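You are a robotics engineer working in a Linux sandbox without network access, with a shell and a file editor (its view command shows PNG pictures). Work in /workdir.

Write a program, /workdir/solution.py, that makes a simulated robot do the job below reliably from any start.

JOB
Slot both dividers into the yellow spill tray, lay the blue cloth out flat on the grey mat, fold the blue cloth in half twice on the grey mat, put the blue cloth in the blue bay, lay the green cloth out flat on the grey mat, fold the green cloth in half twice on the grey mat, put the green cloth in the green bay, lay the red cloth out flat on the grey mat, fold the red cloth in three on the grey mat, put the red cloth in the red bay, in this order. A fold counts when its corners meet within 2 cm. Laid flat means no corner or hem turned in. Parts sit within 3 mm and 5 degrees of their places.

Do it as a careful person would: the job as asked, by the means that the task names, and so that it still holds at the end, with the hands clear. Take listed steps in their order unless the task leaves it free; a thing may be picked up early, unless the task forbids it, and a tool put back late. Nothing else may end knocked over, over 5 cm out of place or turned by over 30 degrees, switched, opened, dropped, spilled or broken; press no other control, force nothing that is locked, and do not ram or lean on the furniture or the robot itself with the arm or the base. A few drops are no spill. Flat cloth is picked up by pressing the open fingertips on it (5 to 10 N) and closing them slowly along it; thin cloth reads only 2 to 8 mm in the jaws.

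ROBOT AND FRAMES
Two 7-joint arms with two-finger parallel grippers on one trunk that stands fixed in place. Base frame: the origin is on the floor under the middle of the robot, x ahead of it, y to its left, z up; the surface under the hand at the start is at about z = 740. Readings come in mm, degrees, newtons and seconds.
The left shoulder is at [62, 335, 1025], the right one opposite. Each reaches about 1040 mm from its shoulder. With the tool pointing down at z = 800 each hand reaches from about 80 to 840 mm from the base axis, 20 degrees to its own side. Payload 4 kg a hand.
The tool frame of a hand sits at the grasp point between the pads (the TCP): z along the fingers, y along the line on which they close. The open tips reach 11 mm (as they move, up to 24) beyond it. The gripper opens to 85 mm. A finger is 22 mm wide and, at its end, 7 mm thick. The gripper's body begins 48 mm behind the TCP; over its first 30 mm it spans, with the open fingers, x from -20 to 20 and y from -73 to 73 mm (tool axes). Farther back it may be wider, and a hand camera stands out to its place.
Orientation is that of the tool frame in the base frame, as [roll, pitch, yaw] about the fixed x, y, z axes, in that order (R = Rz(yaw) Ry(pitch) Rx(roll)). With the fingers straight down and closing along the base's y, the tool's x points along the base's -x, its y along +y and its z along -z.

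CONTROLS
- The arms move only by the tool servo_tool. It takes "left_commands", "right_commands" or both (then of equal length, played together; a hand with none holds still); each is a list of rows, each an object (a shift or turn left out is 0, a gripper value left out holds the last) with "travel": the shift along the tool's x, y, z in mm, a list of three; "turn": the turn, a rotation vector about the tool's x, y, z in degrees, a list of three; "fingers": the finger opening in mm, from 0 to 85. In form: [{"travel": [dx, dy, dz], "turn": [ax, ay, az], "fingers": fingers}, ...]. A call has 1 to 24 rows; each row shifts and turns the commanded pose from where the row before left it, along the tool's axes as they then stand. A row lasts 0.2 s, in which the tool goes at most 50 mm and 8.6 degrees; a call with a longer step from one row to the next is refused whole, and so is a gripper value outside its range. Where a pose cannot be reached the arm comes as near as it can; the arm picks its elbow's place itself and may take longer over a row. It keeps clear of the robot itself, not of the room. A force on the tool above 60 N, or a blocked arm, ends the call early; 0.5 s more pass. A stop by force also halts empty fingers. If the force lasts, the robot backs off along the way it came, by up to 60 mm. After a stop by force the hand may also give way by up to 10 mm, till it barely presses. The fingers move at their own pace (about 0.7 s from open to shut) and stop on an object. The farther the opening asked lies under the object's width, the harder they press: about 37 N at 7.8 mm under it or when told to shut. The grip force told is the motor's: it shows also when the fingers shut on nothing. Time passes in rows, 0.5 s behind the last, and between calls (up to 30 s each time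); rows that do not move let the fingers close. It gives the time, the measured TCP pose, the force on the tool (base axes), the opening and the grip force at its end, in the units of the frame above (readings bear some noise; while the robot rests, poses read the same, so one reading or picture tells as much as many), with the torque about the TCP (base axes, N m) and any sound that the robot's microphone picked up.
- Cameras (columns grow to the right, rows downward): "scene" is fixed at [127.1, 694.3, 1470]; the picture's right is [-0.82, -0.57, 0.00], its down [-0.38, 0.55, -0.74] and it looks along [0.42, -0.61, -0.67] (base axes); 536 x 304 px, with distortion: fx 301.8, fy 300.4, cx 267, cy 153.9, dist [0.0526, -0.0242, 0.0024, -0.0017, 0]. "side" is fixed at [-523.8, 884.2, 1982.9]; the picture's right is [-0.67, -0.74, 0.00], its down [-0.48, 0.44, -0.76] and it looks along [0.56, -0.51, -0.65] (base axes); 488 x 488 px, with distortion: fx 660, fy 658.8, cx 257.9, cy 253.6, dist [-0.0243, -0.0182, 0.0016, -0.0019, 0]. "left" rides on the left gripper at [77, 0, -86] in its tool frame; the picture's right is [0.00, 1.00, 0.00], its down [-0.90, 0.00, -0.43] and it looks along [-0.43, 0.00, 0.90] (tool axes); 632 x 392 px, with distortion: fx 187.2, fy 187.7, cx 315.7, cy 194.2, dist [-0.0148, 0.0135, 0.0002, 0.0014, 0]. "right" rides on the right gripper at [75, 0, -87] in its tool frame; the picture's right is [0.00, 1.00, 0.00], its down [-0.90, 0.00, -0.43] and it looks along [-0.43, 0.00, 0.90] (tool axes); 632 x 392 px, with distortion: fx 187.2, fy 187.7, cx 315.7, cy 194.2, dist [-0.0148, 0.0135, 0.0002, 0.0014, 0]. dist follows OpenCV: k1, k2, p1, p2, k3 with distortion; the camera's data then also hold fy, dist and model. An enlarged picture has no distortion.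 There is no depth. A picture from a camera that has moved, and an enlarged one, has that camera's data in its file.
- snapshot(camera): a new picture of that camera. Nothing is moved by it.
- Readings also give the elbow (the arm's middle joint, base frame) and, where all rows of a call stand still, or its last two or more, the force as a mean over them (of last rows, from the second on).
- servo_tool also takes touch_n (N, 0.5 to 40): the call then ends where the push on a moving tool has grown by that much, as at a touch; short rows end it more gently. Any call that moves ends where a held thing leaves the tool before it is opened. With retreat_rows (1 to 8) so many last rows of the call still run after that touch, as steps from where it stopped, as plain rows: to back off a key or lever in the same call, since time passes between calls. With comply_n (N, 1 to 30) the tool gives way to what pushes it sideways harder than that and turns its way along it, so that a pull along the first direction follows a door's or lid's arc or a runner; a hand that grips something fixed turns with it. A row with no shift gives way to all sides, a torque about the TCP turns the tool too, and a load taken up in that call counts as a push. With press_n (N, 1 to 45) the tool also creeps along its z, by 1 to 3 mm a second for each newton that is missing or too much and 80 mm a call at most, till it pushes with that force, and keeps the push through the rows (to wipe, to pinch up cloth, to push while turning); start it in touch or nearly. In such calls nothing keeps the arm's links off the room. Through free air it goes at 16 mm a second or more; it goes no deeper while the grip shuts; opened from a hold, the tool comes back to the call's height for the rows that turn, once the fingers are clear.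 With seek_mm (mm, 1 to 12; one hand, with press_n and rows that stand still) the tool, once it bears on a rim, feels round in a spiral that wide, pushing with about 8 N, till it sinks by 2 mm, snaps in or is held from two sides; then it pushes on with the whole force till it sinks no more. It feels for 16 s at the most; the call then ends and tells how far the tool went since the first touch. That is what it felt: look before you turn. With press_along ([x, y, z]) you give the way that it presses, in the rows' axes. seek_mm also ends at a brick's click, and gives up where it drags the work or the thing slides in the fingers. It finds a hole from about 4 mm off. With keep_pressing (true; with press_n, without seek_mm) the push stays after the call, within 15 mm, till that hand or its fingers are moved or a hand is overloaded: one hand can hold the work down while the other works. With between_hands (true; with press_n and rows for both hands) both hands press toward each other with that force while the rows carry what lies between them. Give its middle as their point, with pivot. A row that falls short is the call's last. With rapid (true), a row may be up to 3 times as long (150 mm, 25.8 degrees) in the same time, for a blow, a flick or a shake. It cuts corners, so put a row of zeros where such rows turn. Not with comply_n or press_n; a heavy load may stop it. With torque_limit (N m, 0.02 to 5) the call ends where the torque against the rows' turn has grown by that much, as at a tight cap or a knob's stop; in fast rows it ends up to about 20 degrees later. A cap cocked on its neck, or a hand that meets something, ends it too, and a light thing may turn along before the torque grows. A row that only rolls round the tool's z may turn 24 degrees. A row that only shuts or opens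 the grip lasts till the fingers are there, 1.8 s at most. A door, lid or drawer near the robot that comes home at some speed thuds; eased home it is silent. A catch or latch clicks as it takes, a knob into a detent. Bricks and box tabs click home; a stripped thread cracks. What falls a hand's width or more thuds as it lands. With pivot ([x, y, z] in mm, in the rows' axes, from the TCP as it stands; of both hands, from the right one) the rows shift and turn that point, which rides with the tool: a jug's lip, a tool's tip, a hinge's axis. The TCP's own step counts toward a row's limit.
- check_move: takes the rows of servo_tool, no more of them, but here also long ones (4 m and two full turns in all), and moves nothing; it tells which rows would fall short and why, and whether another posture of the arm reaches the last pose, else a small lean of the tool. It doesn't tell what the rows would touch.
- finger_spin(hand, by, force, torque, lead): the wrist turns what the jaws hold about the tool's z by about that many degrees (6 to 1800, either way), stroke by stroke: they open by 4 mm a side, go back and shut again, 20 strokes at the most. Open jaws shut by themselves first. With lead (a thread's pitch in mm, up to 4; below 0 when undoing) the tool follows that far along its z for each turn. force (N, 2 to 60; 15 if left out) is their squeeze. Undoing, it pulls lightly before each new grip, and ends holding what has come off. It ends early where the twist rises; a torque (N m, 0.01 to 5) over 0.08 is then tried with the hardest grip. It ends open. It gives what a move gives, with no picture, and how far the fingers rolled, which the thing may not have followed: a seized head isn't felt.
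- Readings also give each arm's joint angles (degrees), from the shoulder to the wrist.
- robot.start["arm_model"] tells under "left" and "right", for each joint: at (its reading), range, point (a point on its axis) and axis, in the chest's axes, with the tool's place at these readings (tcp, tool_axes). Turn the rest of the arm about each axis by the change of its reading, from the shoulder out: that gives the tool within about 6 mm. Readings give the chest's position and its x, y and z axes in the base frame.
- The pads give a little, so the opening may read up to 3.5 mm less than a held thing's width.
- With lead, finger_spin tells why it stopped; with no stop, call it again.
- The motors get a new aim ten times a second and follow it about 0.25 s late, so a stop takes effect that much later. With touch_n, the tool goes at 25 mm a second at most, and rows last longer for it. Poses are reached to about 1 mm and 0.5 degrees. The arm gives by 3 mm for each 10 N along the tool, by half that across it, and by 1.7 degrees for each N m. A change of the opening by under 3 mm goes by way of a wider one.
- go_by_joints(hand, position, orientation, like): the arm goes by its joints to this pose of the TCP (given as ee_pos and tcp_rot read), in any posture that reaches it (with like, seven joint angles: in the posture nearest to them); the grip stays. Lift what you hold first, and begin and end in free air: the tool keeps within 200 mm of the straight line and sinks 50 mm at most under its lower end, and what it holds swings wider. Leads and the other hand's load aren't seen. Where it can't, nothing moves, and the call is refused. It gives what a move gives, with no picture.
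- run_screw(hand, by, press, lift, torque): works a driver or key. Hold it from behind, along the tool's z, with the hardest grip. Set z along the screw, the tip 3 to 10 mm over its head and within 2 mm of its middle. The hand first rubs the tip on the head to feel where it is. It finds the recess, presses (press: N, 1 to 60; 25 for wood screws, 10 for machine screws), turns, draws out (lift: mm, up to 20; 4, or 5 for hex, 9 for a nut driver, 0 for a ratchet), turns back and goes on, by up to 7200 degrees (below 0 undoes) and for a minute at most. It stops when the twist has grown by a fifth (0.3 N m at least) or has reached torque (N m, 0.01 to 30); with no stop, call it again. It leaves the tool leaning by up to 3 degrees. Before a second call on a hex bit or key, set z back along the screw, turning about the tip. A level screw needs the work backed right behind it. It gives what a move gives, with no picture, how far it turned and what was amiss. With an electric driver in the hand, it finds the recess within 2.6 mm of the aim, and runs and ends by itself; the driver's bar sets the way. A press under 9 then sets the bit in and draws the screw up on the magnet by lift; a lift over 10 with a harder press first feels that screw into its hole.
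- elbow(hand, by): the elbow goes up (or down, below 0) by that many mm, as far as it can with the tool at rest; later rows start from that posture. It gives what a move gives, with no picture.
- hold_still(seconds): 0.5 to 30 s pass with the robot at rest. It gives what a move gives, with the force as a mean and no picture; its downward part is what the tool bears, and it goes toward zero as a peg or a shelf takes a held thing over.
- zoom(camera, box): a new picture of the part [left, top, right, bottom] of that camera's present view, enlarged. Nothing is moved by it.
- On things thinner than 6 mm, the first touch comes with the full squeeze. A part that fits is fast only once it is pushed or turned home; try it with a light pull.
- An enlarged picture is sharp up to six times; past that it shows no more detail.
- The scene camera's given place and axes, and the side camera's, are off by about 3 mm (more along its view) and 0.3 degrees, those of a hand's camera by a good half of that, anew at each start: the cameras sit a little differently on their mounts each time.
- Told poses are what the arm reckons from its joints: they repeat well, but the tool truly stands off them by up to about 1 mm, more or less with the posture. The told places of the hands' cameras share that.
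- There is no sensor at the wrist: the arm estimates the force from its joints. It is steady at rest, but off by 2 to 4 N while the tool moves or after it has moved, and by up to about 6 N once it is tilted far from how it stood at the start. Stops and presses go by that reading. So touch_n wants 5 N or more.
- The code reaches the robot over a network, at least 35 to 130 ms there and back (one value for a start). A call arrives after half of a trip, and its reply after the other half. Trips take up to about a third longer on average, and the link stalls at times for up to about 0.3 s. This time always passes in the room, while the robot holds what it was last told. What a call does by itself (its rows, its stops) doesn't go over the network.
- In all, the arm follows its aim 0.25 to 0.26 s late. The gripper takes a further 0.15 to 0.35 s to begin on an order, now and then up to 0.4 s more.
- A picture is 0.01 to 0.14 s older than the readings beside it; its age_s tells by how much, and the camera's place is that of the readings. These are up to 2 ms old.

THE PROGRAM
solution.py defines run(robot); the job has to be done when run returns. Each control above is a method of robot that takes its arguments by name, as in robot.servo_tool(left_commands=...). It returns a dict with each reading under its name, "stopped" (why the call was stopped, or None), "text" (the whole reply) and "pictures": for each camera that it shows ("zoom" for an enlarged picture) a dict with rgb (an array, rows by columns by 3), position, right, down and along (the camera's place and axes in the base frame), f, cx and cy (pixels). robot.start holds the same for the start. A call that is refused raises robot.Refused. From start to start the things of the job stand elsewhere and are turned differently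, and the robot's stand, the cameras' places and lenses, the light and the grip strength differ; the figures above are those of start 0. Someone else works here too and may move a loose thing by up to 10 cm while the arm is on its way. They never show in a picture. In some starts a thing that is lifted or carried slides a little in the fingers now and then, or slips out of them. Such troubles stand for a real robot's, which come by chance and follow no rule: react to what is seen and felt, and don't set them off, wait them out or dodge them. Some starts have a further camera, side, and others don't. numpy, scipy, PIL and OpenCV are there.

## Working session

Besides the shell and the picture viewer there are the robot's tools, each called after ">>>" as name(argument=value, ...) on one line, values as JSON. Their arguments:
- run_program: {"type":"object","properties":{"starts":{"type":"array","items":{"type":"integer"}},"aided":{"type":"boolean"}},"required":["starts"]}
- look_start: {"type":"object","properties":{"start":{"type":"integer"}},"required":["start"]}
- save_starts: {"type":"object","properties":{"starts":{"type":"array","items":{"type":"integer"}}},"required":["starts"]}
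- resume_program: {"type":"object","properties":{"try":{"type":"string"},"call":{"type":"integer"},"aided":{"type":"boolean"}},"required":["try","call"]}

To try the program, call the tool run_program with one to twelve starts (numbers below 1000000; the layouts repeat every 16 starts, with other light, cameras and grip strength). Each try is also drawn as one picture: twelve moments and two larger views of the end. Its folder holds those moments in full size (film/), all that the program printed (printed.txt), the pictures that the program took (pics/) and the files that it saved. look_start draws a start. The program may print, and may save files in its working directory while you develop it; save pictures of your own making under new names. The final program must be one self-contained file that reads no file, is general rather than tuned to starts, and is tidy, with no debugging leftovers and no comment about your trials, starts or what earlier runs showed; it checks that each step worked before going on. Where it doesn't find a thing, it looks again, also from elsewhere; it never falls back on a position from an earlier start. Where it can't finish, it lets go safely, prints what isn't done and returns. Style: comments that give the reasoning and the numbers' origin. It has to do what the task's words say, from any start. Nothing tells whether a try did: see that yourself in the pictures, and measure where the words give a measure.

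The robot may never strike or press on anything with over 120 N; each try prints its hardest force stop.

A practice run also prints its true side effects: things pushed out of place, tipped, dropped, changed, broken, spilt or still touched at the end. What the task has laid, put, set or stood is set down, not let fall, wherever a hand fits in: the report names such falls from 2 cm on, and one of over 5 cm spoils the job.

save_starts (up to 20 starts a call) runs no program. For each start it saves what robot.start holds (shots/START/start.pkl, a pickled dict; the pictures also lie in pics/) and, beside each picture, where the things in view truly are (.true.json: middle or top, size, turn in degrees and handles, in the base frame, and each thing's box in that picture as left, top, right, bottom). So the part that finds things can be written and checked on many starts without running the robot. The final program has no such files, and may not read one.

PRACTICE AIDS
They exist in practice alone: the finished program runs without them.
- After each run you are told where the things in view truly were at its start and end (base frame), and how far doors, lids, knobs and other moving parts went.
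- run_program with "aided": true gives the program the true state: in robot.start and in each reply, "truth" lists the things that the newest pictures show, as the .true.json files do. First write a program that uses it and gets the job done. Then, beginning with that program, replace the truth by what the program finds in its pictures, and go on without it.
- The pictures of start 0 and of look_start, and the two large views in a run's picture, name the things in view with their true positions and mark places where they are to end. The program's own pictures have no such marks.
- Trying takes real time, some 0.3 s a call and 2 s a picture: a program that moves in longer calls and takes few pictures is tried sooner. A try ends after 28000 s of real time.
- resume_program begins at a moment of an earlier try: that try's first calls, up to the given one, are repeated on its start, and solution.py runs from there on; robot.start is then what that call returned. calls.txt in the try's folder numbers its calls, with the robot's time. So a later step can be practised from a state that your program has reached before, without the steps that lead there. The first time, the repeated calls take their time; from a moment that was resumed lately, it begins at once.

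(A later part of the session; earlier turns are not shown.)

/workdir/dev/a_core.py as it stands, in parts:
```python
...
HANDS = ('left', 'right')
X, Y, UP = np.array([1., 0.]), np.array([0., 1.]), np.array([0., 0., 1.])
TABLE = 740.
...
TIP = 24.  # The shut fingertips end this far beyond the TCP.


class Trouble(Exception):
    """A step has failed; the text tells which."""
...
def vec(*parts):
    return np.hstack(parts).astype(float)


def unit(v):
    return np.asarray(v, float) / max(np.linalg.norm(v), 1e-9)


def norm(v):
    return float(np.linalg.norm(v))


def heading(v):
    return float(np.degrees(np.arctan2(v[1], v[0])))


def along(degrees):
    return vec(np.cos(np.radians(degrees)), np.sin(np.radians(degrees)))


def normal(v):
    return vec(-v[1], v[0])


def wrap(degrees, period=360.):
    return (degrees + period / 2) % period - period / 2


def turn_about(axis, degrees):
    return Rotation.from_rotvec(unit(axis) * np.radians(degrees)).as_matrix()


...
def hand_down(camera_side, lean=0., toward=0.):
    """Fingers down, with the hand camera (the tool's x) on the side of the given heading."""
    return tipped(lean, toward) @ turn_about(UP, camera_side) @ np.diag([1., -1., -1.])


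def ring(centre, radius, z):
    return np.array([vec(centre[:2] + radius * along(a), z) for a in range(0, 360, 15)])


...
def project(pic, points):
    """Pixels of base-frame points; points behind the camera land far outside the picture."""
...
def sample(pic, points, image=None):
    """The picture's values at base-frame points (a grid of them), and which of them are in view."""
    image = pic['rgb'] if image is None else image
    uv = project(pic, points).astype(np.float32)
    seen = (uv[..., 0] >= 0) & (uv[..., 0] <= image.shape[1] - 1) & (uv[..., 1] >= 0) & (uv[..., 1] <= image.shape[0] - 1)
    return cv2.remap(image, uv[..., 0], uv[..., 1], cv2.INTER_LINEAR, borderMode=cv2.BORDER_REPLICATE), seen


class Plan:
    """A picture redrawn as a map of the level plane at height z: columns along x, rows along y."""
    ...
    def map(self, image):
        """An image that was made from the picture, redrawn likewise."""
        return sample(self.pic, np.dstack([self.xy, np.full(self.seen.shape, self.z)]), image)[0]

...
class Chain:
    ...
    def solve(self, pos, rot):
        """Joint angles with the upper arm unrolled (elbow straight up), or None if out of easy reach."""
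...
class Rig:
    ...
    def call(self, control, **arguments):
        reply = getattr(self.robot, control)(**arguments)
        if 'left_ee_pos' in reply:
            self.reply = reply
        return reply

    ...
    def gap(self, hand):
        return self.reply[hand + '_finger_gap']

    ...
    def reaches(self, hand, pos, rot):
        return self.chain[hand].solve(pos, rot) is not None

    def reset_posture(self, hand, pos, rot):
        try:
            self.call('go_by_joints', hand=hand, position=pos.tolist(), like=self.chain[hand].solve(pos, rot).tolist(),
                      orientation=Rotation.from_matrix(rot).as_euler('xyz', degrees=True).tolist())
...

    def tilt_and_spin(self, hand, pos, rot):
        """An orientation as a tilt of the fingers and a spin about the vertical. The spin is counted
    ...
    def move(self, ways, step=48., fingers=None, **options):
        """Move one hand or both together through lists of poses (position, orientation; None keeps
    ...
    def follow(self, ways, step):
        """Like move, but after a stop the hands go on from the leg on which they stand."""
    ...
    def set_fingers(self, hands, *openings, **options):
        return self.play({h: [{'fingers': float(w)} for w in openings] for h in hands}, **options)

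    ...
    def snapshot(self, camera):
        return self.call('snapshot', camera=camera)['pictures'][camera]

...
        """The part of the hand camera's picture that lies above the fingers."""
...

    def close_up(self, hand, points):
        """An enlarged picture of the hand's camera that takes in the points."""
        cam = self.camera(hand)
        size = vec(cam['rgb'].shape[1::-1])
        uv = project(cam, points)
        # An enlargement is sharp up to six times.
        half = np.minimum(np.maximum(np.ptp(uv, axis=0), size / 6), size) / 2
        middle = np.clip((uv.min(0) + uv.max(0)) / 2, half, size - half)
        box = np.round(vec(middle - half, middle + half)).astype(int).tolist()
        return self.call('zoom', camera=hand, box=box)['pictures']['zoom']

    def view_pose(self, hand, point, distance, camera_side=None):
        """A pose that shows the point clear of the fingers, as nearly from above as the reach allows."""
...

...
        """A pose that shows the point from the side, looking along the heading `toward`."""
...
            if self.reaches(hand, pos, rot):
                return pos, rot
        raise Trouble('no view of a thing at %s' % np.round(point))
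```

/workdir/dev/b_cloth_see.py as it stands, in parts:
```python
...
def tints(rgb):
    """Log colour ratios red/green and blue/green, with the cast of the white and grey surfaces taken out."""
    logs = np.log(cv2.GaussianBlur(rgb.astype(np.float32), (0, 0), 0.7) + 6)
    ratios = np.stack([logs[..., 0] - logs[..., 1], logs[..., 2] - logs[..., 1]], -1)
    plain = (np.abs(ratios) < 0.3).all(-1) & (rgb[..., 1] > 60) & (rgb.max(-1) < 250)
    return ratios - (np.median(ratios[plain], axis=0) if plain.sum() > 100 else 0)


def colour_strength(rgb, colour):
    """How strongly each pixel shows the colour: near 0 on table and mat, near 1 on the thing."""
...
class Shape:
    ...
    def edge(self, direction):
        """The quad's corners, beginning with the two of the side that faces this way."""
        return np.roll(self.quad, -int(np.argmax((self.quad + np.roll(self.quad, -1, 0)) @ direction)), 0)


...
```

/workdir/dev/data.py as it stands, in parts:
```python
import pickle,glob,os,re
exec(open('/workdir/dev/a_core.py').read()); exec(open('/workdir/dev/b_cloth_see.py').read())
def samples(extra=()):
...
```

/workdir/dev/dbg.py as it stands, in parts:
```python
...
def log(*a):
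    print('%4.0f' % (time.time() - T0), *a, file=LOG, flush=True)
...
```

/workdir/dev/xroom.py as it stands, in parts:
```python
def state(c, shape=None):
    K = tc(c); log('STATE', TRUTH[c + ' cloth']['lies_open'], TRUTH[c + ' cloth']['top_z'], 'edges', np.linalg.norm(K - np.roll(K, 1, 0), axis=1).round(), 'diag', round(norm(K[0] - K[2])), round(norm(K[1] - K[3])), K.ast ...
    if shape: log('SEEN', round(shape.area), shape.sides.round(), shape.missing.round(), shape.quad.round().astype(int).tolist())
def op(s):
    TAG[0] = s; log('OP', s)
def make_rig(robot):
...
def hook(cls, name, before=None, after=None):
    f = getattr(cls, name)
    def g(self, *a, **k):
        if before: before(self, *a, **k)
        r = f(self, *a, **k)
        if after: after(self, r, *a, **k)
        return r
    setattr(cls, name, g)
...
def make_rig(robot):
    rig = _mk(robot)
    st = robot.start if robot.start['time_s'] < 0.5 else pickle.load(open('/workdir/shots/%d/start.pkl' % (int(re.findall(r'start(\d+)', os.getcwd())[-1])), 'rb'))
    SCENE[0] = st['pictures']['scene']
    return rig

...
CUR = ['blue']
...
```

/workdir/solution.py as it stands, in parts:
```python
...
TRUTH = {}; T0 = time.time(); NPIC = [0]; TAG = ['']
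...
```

View /tmp/m.png

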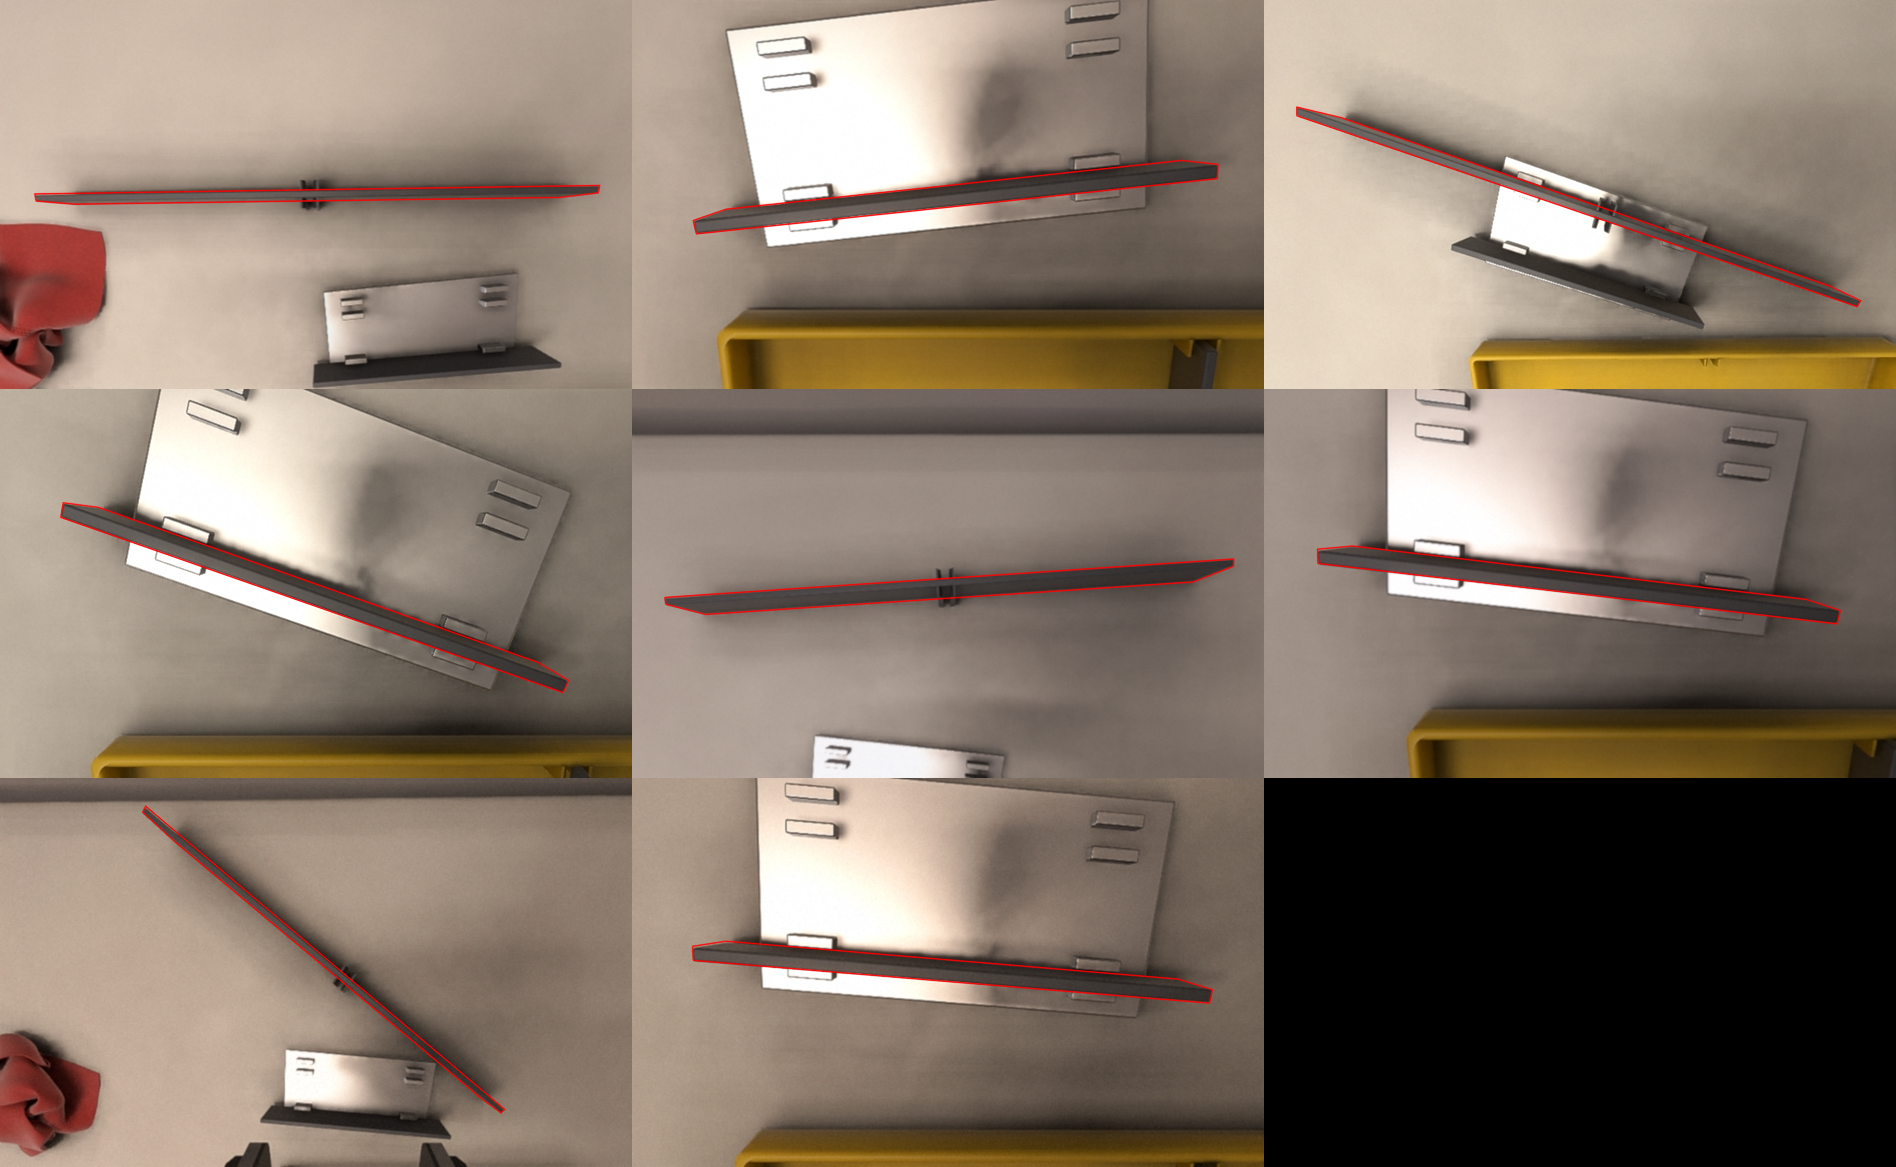

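```bash
cd /workdir
cat > dev/c_see.py <<'EOF'


# ---------------------------------------------------------------- seeing rigid things

def box(size):
    """The corners of a box about the middle of its base."""
    return np.array(list(itertools.product((-0.5, 0.5), (-0.5, 0.5), (0, 1)))) * size


def block(place, size, foot):
    """The corners of an upright box at (x, y, heading)."""
    return vec(place[:2], foot) + box(size) @ turn_about(UP, place[2]).T


def darkness(pic):
    return -np.log(pic['rgb'].max(-1).astype(np.float32) + 15)


def fit_outline(pic, image, solid, guess, reaches=(10, 4, 2), contrast=0.2):
    """Fit the silhouette of a convex solid to the places where the image falls off most steeply,
    sought within the reaches (mm). solid(parameters) gives its corners. Returns the parameters and
    the share of the outline that the picture bears out."""
    image = cv2.GaussianBlur(image.astype(np.float32), (0, 0), 0.6)
    scale = pic['f'] / ((solid(guess).mean(0) - pic['position']) @ pic['along'])
    for reach in np.maximum(scale * vec(reaches), 2):
        uv = project(pic, solid(guess))
        hull = cv2.convexHull(uv.astype(np.float32), returnPoints=False)[:, 0]
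        spots = [(i, j, t) for i, j in zip(hull, np.roll(hull, -1))
                 for t in np.linspace(0.1, 0.9, int(np.clip(norm(uv[i] - uv[j]) / 5, 6, 50)))]
        first, second, share = (np.array(column) for column in zip(*spots))

        def outline(parameters):
            corners = solid(parameters)
            return project(pic, corners[first] + share[:, None] * (corners[second] - corners[first]))

        out = np.array([-normal(unit(run)) for run in uv[second] - uv[first]])
        steps = np.arange(-reach - 1.5, reach + 1.6, 0.125)
        grid = (outline(guess)[:, None] + steps[:, None] * out[:, None]).astype(np.float32)
        profiles = cv2.remap(image, grid[..., 0], grid[..., 1], cv2.INTER_CUBIC, borderMode=cv2.BORDER_REPLICATE)
        falls = profiles[:, :-24] - profiles[:, 24:]
        found = outline(guess) + steps[12 + falls.argmax(1)][:, None] * out
        sharp = (falls.max(1) > contrast) & ((found > 1) & (found < vec(image.shape[::-1]) - 2)).all(1)
        if sharp.sum() < 12:
            return guess, 0.
        # The slight pull toward the guess settles what the picture leaves open.
        fit = optimize.least_squares(lambda p, guess=guess: vec(((outline(p) - found) * out).sum(1)[sharp], 0.05 * (p - guess)),
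                                     guess, loss='cauchy', f_scale=reach / 4)
        guess = fit.x
    return guess, np.sum(np.abs(fit.fun[:sharp.sum()]) < max(1.2 * scale, 1)) / len(sharp)


def table_plan(pic, z, cell):
    """All that lies within the arms' reach."""
    return Plan(pic, (100, -700), (1100, 750), z, cell)


def largest_patch(plan, mask, least):
    """The points of the mask's largest patch, or None if it covers less than so many square mm."""
    labels, count = ndimage.label(mask & plan.seen)
    sizes = np.bincount(labels.ravel(), minlength=2)[1:]
    return plan.xy[labels == sizes.argmax() + 1] if sizes.max() * plan.cell ** 2 > least else None


def yellowness(pic):
    return np.clip(colour_strength(pic['rgb'], 'yellow'), 0, 1)


def spot_tray(pic):
    """The (x, y, heading) of as much of the tray as is in view, or None."""
    plan = table_plan(pic, RIM, 2.)
    # The closing bridges the dividers.
    points = largest_patch(plan, ndimage.binary_closing(plan.map(yellowness(pic)) > 0.5, iterations=6), 15000)
    if points is None:
        return None
    corners = cv2.boxPoints(cv2.minAreaRect(points.astype(np.float32)))
    return vec(corners.mean(0), wrap(heading(corners[1] - corners[0]), 90))


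def fit_tray(pic, guess):
    return fit_outline(pic, yellowness(pic), lambda p: block(p, vec(TRAY, RIM - TABLE - 2), TABLE), guess)


def spot_mat(pic):
    """The middle of the mat, or None: a rectangle whose four sides are all darker than the table beside them."""
    plan = table_plan(pic, MAT_TOP, 3.)
    grey = plan.map(darkness(pic))
    plain = ndimage.binary_erosion(plan.seen & (plan.map(np.abs(tints(pic['rgb'])).max(-1)) < 0.3), iterations=2)
    sides = []
    for axis, side in itertools.product((0, 1), (-1, 1)):
        step = np.clip(np.roll(grey, side, 1 - axis) - np.roll(grey, -side, 1 - axis), -0.1, 0.1) * plain
        step = ndimage.uniform_filter1d(step, int(MAT[1 - axis] / plan.cell), axis)
        sides.append(ndimage.maximum_filter1d(np.roll(step, -side * round(MAT[axis] / 2 / plan.cell), 1 - axis), 3, 1 - axis))
    guess = vec(plan.xy[np.unravel_index(np.sum(sides, 0).argmax(), grey.shape)], 0)
    place, share = fit_outline(pic, darkness(pic), lambda p: block(p, vec(MAT, 0), MAT_TOP), guess, contrast=0.07)
    return place[:2] if share > 0.5 else None


def fit_divider(pic, length, guess, foot):
    # Its faces are lit unlike each other; clipped, they look alike.
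    dark = darkness(pic)
    return fit_outline(pic, np.minimum(dark, np.median(dark) + 0.6), lambda p: block(p, vec(length, THICK, HIGH), foot), guess)


def spot_divider(pic, length, keep_out):
    """The (x, y, heading) of a divider that stands on its edge, or None: a thin dark line of its length."""
    plan = table_plan(pic, TABLE + HIGH, 2.)
    dark = darkness(pic)
    thin = cv2.morphologyEx(np.where(plan.seen, plan.map(dark), dark.max()), cv2.MORPH_TOPHAT, np.ones((21, 21)))
    thin = np.clip((thin - 0.25) / 0.3, 0, 1) * plan.seen * (plan.map(np.abs(tints(pic['rgb'])).max(-1)) < 0.45)
    thin = ndimage.maximum_filter(thin, 2).astype(np.float32)
    cells = int(length / plan.cell) - 6
    line = np.zeros((5, cells + 42), np.float32)
    # What goes on beyond either end counts against it, and so does what cannot be seen there.
    line[2] = vec([-0.6 / 15] * 15, [0] * 6, [1 / cells] * cells, [0] * 6, [-0.6 / 15] * 15)
    found = []
    for angle in np.arange(-90, 90, 1.5):
        turned = ndimage.rotate(line, -angle, order=1)
        scores = cv2.filter2D(thin, -1, turned) + cv2.filter2D((~plan.seen).astype(np.float32), -1, np.minimum(turned, 0))
        at = np.unravel_index(np.where(keep_out(plan.xy), 0, scores).argmax(), scores.shape)
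        found.append((scores[at], *plan.xy[at], angle))
    score, *guess = max(found)
    if score < 0.6:
        return None
    # In the stand it is 5 mm above the table; the height between serves for both.
    place, share = fit_divider(pic, length, vec(guess), TABLE + 2)
    return place if share > 0.4 else None
EOF
cat > dev/c_room.py <<'EOF'


# ---------------------------------------------------------------- the workplace

class Room:
    """Where the mat, the tray and its bays are, and how the hands go about above them."""

    def __init__(self, rig):
        self.rig = rig
        self.mat = self.tray = None
        self.labels = {}

    # -- going about

    def park(self, hand):
        """Beside the mat, out of the other hand's way and view."""
        middle = 0 if self.mat is None else self.mat[1]
        return vec(420, middle + (340 if hand == 'left' else -380), TABLE + 220), hand_down(0)

    def travel(self, poses, fingers=None):
        """Go to the poses through free air; a hand with none is parked."""
        rig = self.rig
        poses = {h: poses.get(h) or self.park(h) for h in HANDS}
        ways = {h: [pose] for h, pose in poses.items()}
        # Hands that are close together part before they turn, and turn before they come together.
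        for end in ({h: (rig.pos(h), rig.rot(h)) for h in HANDS}, poses):
            between = (end['left'][0] - end['right'][0])[:2]
            if norm(between) < 200:
                for h, side in zip(HANDS, (1, -1)):
                    pos, rot = end[h]
                    places = [pos + vec(side * (a * unit(between) + b * Y), 20) for a, b in ((50, 50), (25, 70), (0, 70), (0, 0))]
                    ways[h].insert(-1, (next((p for p in places if rig.reaches(h, p, rot)), pos), rot))
        return rig.move(ways, fingers=fingers)

    def present(self, hand, pose):
        """Bring the hand's camera to a view. The elbows wander as the arms work, and are put back up here."""
        poses = {h: pose if h == hand else self.park(h) for h in HANDS}
        self.travel(poses)
        for h in HANDS:
            if abs(self.rig.reply[h + '_joint angles'][2]) > 25:
                self.rig.reset_posture(h, *poses[h])

    def approach(self, poses, fingers):
        """Come down on the poses from above. Tells whether the hands got there."""
        rig = self.rig
        self.travel({h: (vec(pos[:2], max(pos[2], TABLE + 96)), rot) for h, (pos, rot) in poses.items()}, fingers)
        if any(norm((rig.pos(h) - pos)[:2]) > 8 for h, (pos, _) in poses.items()):
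            return False
        rig.move(poses)
        return all(norm((rig.pos(h) - pos)[:2]) < 8 for h, (pos, _) in poses.items())

    # -- looking about

    def search(self, spot, near):
        """What spot(picture) finds in the wide views over the table, beginning at `near`; one by one."""
        views = [vec(x, y) for x in (420, 600, 790) for y in (-250, 230)]
        for point in [vec(near)] + sorted(views, key=lambda p: norm(p - near)):
            hand = 'left' if point[1] > -60 else 'right'
            try:
                self.present(hand, self.rig.view_pose(hand, vec(point, TABLE), 450, 0))
            except Trouble:
                continue
            found = spot(self.rig.wide_view(hand))
            if found is not None:
                yield found

    def find_mat(self):
        for place in self.search(spot_mat, vec(self.tray[0], self.tray[1] + TRAY[1])):
            self.present('left', self.rig.view_pose('left', vec(place, MAT_TOP), 400, 0))
            place = spot_mat(self.rig.close_up('left', ring(place, 195, MAT_TOP)))
            if place is not None:
                self.mat = place
                return
        raise Trouble('the mat is not to be seen')

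    def view_tray(self, place, side):
        """A picture of the whole tray from above, and the tray's place by it (None if it isn't there)."""
        rig = self.rig
        self.present('right', rig.view_pose('right', vec(place[:2], RIM), 345, side))
        pic = rig.close_up('right', block(place, vec(TRAY + 24, 0), RIM))
        guess = spot_tray(pic)
        place, share = fit_tray(pic, place if guess is None else guess)
        return pic, place if share > 0.7 else None

    def find_tray(self):
        """The camera sits a mm or two off its told place, which cancels between two opposite views.
        Returns the last picture and the tray's place as that shows it."""
        known = [] if self.tray is None else [self.tray]
        for place in itertools.chain(known, self.search(spot_tray, known[0][:2] if known else vec(450, -250))):
            first = self.view_tray(place, -90)[1]
            if first is not None:
                pic, second = self.view_tray(first, 90)
                if second is not None and norm(first - second) < 12:
                    self.tray = (first + second) / 2
                    return pic, second
        raise Trouble('the tray is not to be seen')

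    def read_labels(self, pic, seen):
        """Each bay has a label of its colour in its middle."""
        plan = Plan(pic, seen[:2] - TRAY / 2, seen[:2] + TRAY / 2, FLOOR, 1.)
        for colour in CLOTHS:
            points = largest_patch(plan, ndimage.binary_fill_holes(plan.map(colour_strength(pic['rgb'], colour)) > 0.42), 1000)
            if points is None:
                raise Trouble('the %s bay is not to be seen' % colour)
            self.labels[colour] = (points.mean(0) - seen[:2]) @ turn_about(UP, seen[2])[:2, :2]

    def in_tray(self, offset, tray=None):
        tray = self.tray if tray is None else tray
        return tray[:2] + turn_about(UP, tray[2])[:2, :2] @ offset

    def over_tray(self, xy):
        return (np.abs((xy - self.tray[:2]) @ turn_about(UP, self.tray[2])[:2, :2]) < TRAY / 2 + 4).all(-1)

    def survey(self):
        for h in HANDS:
            self.rig.reset_posture(h, *self.park(h))
        self.read_labels(*self.find_tray())
        self.find_mat()
EOF
cat > dev/e_div.py <<'EOF'


# ---------------------------------------------------------------- dividers

class Divider:
    """A plate that stands on its edge. Its own frame has its origin in the middle of the lower
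    edge, x along it and z up. The right hand holds it from above, the camera toward +x."""

    def __init__(self, rig, room, name, length, slot, turn, hold, dip):
        self.rig, self.room, self.name, self.length = rig, room, name, length
        self.slot, self.turn, self.hold, self.dip = vec(slot), turn, hold, dip
        self.in_hand = None

    def locate(self, near):
        rig, room = self.rig, self.room
        for place in room.search(lambda pic: spot_divider(pic, self.length, room.over_tray), near):
            room.present('right', rig.view_pose('right', vec(place[:2], TABLE + HIGH), 300, 0))
            pic = rig.close_up('right', block(place, vec(self.length + 60, 60, HIGH), TABLE))
            place, share = fit_divider(pic, self.length, place, TABLE + 2)
            if share > 0.4:
                return place
        raise Trouble('the %s is not to be seen' % self.name)

    def still_there(self, place):
        """From right above: whether the upper edge shows as a dark line where it is expected."""
        pic = self.rig.wide_view('right')
        e = along(place[2])
        grid = place[:2] + np.arange(-0.45, 0.45, 0.01)[:, None, None] * self.length * e + np.arange(-24, 25)[:, None] * normal(e)
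        dark, seen = sample(pic, np.dstack([grid, np.full(grid.shape[:2], TABLE + 2 + HIGH)]), darkness(pic))
        line = dark[:, 20:29].max(1) - dark.min(1)
        return np.mean(line[seen.all(1)] > 0.35) > 0.8

    def take(self, place, check=True):
        """Grip it with the fingertips 13 mm above the table, lift it over the other divider, and bring it above the tray."""
        rig, room = self.rig, self.room
        # Far off, the hand has to lean; the plate then tips with the closing fingers.
        for lean, side in itertools.product(range(0, 40, 4), sorted((place[2], place[2] + 180), key=lambda s: abs(wrap(s - 60)))):
            rot = hand_down(side, lean, wrap(side + 90, 180))
            pos = vec(place[:2] - self.hold * along(side), TABLE + 13) - TIP * rot[:, 2]
            if rig.reaches('right', pos + 65 * UP, rot):
                break
        else:
            raise Trouble('the %s is out of reach' % self.name)
        above = pos - 60 * rot[:, 2] + 5 * UP if lean < 10 else pos + vec(20 * -rot[:2, 2], 62)
        room.travel({'right': (above, rot)}, {'right': 22})
        if check and not self.still_there(place):
            return False
        if not rig.move({'right': (pos, rot)}, step=10, touch_n=10):
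            rig.set_fingers(['right'], 0)
            if 2 < rig.gap('right') < 7:
                height = FLOOR + HIGH + 20 + 13 + TIP
                waypoint = vec(room.in_tray(vec(130, -20)), height)
                rig.follow({'right': [(vec(pos[:2], height), rot), (waypoint, hand_down(side)), self.show_pose()]}, 25)
                return 2 < rig.gap('right') < 7
        rig.set_fingers(['right'], 22)
        rig.move({'right': (above, rot)})
        return False

    def show_pose(self):
        return vec(self.room.in_tray(vec(-self.hold, -16)), FLOOR + HIGH + 12 + 13 + TIP), hand_down(self.room.tray[2])

    def gauge(self):
        """See from the side how it sits in the fingers, where it can slide and tip in its own plane.
        The tray in the same picture makes up for that camera's error. Tells whether the tray is where it was."""
        rig, room = self.rig, self.room
        rig.move({'right': self.show_pose()}, step=25)
        pos, rot = rig.pos('right'), rig.rot('right')
        upright = rot @ np.diag([1., -1., -1.])

        def pose(p):
            return pos + upright @ vec(p[0], 0, p[1]), upright @ turn_about([0, 1, 0], p[2])

        def corners(p):
            origin, axes = pose(p)
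            return origin + box(vec(self.length, THICK, HIGH)) @ axes.T

        for elevation in (35, 45, 28):
            rig.move({'left': rig.side_view('left', vec(room.in_tray(vec(0, -16)), RIM + 30), -90, elevation, 400)}, fingers={'left': 85})
            pic = rig.close_up('left', block(room.tray, vec(TRAY[0] + 30, 200, 100), TABLE))
            guesses = [vec(self.hold + s, -TIP - 11, tip) for s, tip in itertools.product((0, -14, 14), (0, -5, 5, -11, 11))]
            fit, share = max((fit_outline(pic, darkness(pic), corners, guess, contrast=0.15) for guess in guesses), key=lambda f: f[1])
            if share > 0.5:
                break
        else:
            raise Trouble('the %s is not to be seen in the hand' % self.name)
        seen, share = fit_tray(pic, room.tray)
        error = seen - room.tray
        settled = share > 0.3 and norm(error[:2]) < 8 and abs(error[2]) < 1
        origin, axes = pose(fit - vec(error[0] * settled, 0, 0))
        self.in_hand = axes.T @ (pos - origin), axes.T @ rot
        return settled

    def tool_pose(self, forward, aside, z, dip):
        """The hand's pose with the plate shifted from its slots, its lower edge at z and its front end dipped."""
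        axes = turn_about(UP, self.room.tray[2] + self.turn)
        origin = vec(self.room.in_tray(self.slot), z) + axes @ vec(forward, aside, 0)
        axes = axes @ turn_about([0, 1, 0], dip)
        return origin + axes @ self.in_hand[0], axes @ self.in_hand[1]

    def insert(self, aside):
        """The plate has 1 mm of play at each end, and the slots' chamfers only guide it sideways. So the
        front end goes in first, a little short, and is pushed to the back of its slot; then the rear end is clear."""
        rig = self.rig
        level = RIM + 3 - self.length / 2 * np.radians(self.dip)
        rig.move({'right': self.tool_pose(-2.5, aside, FLOOR + HIGH + 10, self.dip)}, step=25)
        way = [self.tool_pose(forward, aside, z, dip) for forward, z, dip in (
            (-2.5, level, self.dip), (3, level, self.dip), (3, level - 9, self.dip), (2.5, level - 16, 0), (2.5, FLOOR - 1, 0))]
        rig.move({'right': way}, step=4, touch_n=12)
        if rig.pos('right')[2] < way[-1][0][2] + 7:
            rig.set_fingers(['right'], 22)
            rig.move({'right': (rig.pos('right') + 60 * UP, None)})
            return True
        rig.move({'right': (vec(rig.pos('right')[:2], self.show_pose()[0][2]), None)}, step=12)
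        return False

    def press_home(self):
        """Push on the upper edge with the shut fingers. The height at which they stop tells whether it is down."""
        rig = self.rig
        side = self.room.tray[2] + self.turn
        point = self.room.in_tray(self.slot) + 2.5 * along(side) - min(self.hold, 25) * along(side)
        rig.move({'right': (vec(point, FLOOR + HIGH + TIP + 25), hand_down(side))}, fingers=0)
        touched = rig.move({'right': (vec(point, FLOOR + HIGH + TIP - 8), None)}, step=3, touch_n=12)
        above = rig.pos('right')[2] - TIP - FLOOR - HIGH
        rig.move({'right': (rig.pos('right') + 60 * UP, None)})
        return bool(touched) and above < 2.5

    def seen_in_tray(self):
        """Its (x, y, heading) if it stands about in its slots, and whether it is truly in them."""
        pic, tray = self.room.find_tray()
        slot = vec(self.room.in_tray(self.slot, tray), tray[2] + self.turn)
        place, share = fit_outline(pic, 1 - yellowness(pic), lambda p: block(p, vec(self.length, THICK, HIGH), FLOOR), slot, (14, 4, 2))
        if share < 0.4:
            return None, False
        aside = (place - slot)[:2] @ normal(along(slot[2]))
        return place + self.room.tray - tray, abs(aside) + self.length / 2 * abs(np.radians(place[2] - slot[2])) < 3

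    def slot_in(self):
        room, place = self.room, None
        for _ in range(5):
            found = place is None
            if found:
                place = self.locate(room.in_tray(vec(290, 90)))
            held, place = self.take(place, found), None
            for aside in (0, 0, 1.5, -1.5, 3, -3) * held:
                while not self.gauge():
                    room.find_tray()
                self.rig.move({'left': room.park('left')})
                if self.insert(aside):
                    down = self.press_home()
                    place, between = self.seen_in_tray()
                    if down and between:
                        return
                    break
                room.find_tray()
        raise Trouble('the %s does not go into its slots' % self.name)
EOF
python3 - <<'EOF'
p='/workdir/dev/a_core.py'; s=open(p).read()
s=s.replace("""TABLE = 740.
MAT = np.array([300., 330.])
TRAY = np.array([350., 312., 34.])
LONG, SHORT, THICK, HIGH = 340., 164., 4., 40.
""","""TABLE = 740.
MAT, MAT_TOP = np.array([300., 330.]), TABLE + 1
TRAY, FLOOR, RIM = np.array([348., 310.]), TABLE + 4, TABLE + 34
THICK, HIGH = 4., 40.
CLOTHS = {'blue': (260, 260), 'green': (260, 260), 'red': (260, 300)}
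TIP = 24.  # The shut fingertips end this far beyond the TCP.
""")
s=s.replace("""        self.call('go_by_joints', hand=hand, position=pos.tolist(), like=self.chain[hand].solve(pos, rot).tolist(),
                  orientation=Rotation.from_matrix(rot).as_euler('xyz', degrees=True).tolist())
""","""        try:
            self.call('go_by_joints', hand=hand, position=pos.tolist(), like=self.chain[hand].solve(pos, rot).tolist(),
                      orientation=Rotation.from_matrix(rot).as_euler('xyz', degrees=True).tolist())
        except self.robot.Refused:
            self.move({hand: (pos, rot)})
""")
s=s.replace("""    def close_up(self, hand, points):""","""    def wide_view(self, hand):
        \"\"\"The part of the hand camera's picture that lies above the fingers.\"\"\"
        pic = self.snapshot(hand)
        return dict(pic, rgb=pic['rgb'][:int(pic['cy']) + 8])

    def close_up(self, hand, points):""")
s+="""
    def side_view(self, hand, point, toward, elevation, distance):
        \"\"\"A pose that shows the point from the side, looking along the heading `toward`.\"\"\"
        sight = vec(np.cos(np.radians(elevation)) * along(toward), -np.sin(np.radians(elevation)))
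        for side, lean in ((toward, 95), (toward, 85), (toward, 75), (toward + 180, 60), (toward + 180, 70)):
            rot = hand_down(side, lean - elevation, toward)
            pos = point - distance * sight - rot @ self.mount[hand]['position']
            if self.reaches(hand, pos, rot):
                return pos, rot
        raise Trouble('no view of a thing at %s' % np.round(point))
"""
open(p,'w').write(s)
p='/workdir/dev/d_cloth.py'; s=open(p).read()
s=s.replace("TIP = 24.  # The shut fingertips end this far beyond the TCP.\n","")
open(p,'w').write(s)
# dev helpers: drop the truth Room
p='/workdir/dev/xroom.py'; s=open(p).read()
s=s[s.index('def state(c'):]
open(p,'w').write(s)
EOF
cat > dev/b.sh <<'EOF'
cd /workdir; cat dev/a_core.py dev/b_cloth_see.py dev/c_see.py dev/c_room.py dev/e_div.py dev/d_cloth.py dev/dbg.py dev/xlib.py dev/xroom.py dev/$1.py > solution.py; (cd /tmp; python3 -c "exec(open('/workdir/solution.py').read())"); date
EOF
cat > /tmp/t5.py <<'EOF'
import pickle,time,json,glob
for f in ('a_core','b_cloth_see','c_see'): exec(open('/workdir/dev/%s.py'%f).read())
np.set_printoptions(precision=2,suppress=True,linewidth=200)
for s in (0,1,2,5,9,13):
    D=pickle.load(open(f'/workdir/runs/004_start{s}/data.pkl','rb')); T=D['T']; c=vec(T['spill tray']['centre'][:2],0)
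    crop=lambda p: dict(p,rgb=p['rgb'][:202])
    p=spot_tray(crop(D['tray'])); m=spot_mat(crop(D['tray'])); print(s,'tray',p-c,'mat',None if m is None else m-T['grey mat']['top'][:2])
    ko=lambda xy:(np.abs(xy-c[:2])<TRAY/2+4).all(-1)
    for k in ('div','divz'):
        for n,L in (('long',338),('short',163)):
            t=time.time(); p=spot_divider(crop(D[k]) if k=='div' else D[k],L,ko); d=T[n+' divider']
            print('   ',k,n,None if p is None else vec(p[:2]-d['centre'][:2],wrap(p[2]-d['yaw'],180)),round(time.time()-t,2))
EOF
python3 /tmp/t5.py
```

```text
0 tray [-2. -1.  0.] mat [-0.41 -3.39]
    div long [0.69 0.17 0.56] 5.26
    div short [ 1.01 -0.62 -0.21] 5.14
    divz long [ 0.7  -3.59  0.68] 4.93
    divz short [ 0.61 -0.8   0.08] 5.49
1 tray [-7.  0.  0.] mat [-0.48 -1.96]
    div long [ 1.69  0.33 -0.15] 5.03
    div short [ 1.82 -0.3   0.16] 5.51
    divz long [ 1.54  0.71 -0.1 ] 6.02
    divz short [ 1.56 -0.66 -0.04] 5.77
2 tray [ 2. -3.  0.] mat [ 0.84 -4.43]
    div long [ 0.97 -1.29 -0.2 ] 6.3
    div short [ 1.54 -2.02  0.33] 6.61
    divz long [ 0.71 -2.97  0.14] 6.64
    divz short [ 0.9  -1.68  0.25] 6.65
5 tray [-6.  0.  0.] mat [ 2.51 -1.27]
    div long [ 2.2  -0.3  -0.13] 6.36
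    div short [ 3.84 -0.14  0.54] 6.74
    divz long [ 1.64  1.73 -0.13] 6.3
    divz short [ 3.16 -0.12  0.24] 7.08
9 tray [ 0. -3.  0.] mat None
    div long None 6.38
    div short [ 0.48 -1.71  0.08] 6.8
    divz long None 6.38
    divz short [ 0.78 -1.78 -0.16] 5.54
13 tray [-8. -1.  0.] mat [ 1.07 -4.69]
    div long [ 0.01 -2.67 -0.04] 6.5
    div short [209.58  89.72  21.94] 6.39
    divz long [ 0.35  2.72 -0.04] 6.09
    divz short [2.47 0.31 0.24] 6.35
```

```bash
cd /workdir && python3 - <<'EOF'
p='/workdir/dev/c_see.py'; s=open(p).read()
s=s.replace('''    """All that lies within the arms' reach."""
    return Plan(pic, (100, -700), (1100, 750), z, cell)''','''    """As much as the picture shows of what lies within the arms' reach."""
    coarse = Plan(pic, (100, -700), (1100, 750), z, 20.)
    return Plan(pic, coarse.xy[coarse.seen].min(0) - 40, coarse.xy[coarse.seen].max(0) + 40, z, cell)''')
open(p,'w').write(s)
p='/workdir/dev/e_div.py'; s=open(p).read()
s=s.replace('''                while not self.gauge():
                    room.find_tray()
''','''                if not self.gauge():
                    room.find_tray()
                    self.gauge()
''')
open(p,'w').write(s)
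EOF
cat > dev/xdiv.py <<'EOF'
def true(name):
    d = TRUTH.get(name)
    return None if d is None else vec(d['centre'], d['yaw'], d['tilt'])
def rel(D):
    t, d = true('spill tray'), true(D.name)
    return 'rel %s yaw %.0f tilt %.0f tray %s' % (vec(d[:2] - t[:2] - D.slot, d[2] - 764), wrap(d[3] - t[3] - 90 - D.turn, 180), d[4], t[[0, 1, 3]])
hook(Room, 'find_tray', after=lambda s, r: log('DIV tray err', s.tray - true('spill tray')[[0, 1, 3]] - [0, 0, 90]))
hook(Room, 'find_mat', after=lambda s, r: log('DIV mat err', s.mat - TRUTH['grey mat']['top'][:2], s.labels))
hook(Divider, 'locate', before=lambda s, *a: op('locate ' + s.name), after=lambda s, r, *a: log('DIV locate err', vec(r[:2] - true(s.name)[:2], wrap(r[2] - true(s.name)[3], 180)), true(s.name)))
hook(Divider, 'still_there', after=lambda s, r, *a: log('DIV there', r, true(s.name)))
hook(Divider, 'take', before=lambda s, *a: op('take'), after=lambda s, r, *a: log('DIV take', r, true(s.name)))
def _g(s, r):
    o = s.rig.pos('right') - s.rig.rot('right') @ s.in_hand[1].T @ s.in_hand[0]
    log('DIV gauge', r, 'hand', s.in_hand[0], 'pitch %.1f' % np.degrees(np.arcsin(s.in_hand[1][2, 0])), 'err', o + 20 * UP - true(s.name)[:3], 'tilt', true(s.name)[4])
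hook(Divider, 'gauge', before=lambda s: op('gauge'), after=_g)
hook(Divider, 'insert', before=lambda s, a: op('insert'), after=lambda s, r, a: log('DIV insert', a, r, rel(s)))
hook(Divider, 'press_home', after=lambda s, r: log('DIV home', r, round(s.rig.pos('right')[2] - 60 - TIP - 784, 1), rel(s)))
hook(Divider, 'seen_in_tray', after=lambda s, r: log('DIV seen', r))
def dividers(rig, room):
    return [Divider(rig, room, 'long divider', 338, (0, -16), 0, 30, 2), Divider(rig, room, 'short divider', 163, (0, 68.5), -90, 0, 0)]
EOF
cat > dev/x15.py <<'EOF'
def run(robot):
    rig = make_rig(robot); room = Room(rig); CUR[0] = None
    try:
        op('survey'); room.survey()
        for d in dividers(rig, room): d.slot_in()
        log('DIV DONE')
    except Trouble as e: log('DIV TROUBLE', e); print(e)
EOF
sed -i 's#dev/xroom.py dev/\$1.py#dev/xroom.py dev/xdiv.py dev/$1.py#' dev/b.sh; sed -i 's/^SIZES = .*/SIZES = CLOTHS/' dev/xroom.py; bash dev/b.sh x15; python3 -m pyflakes solution.py 2>&1 | head
```

```text
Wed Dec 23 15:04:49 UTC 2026
python3.13: No module named pyflakes
```

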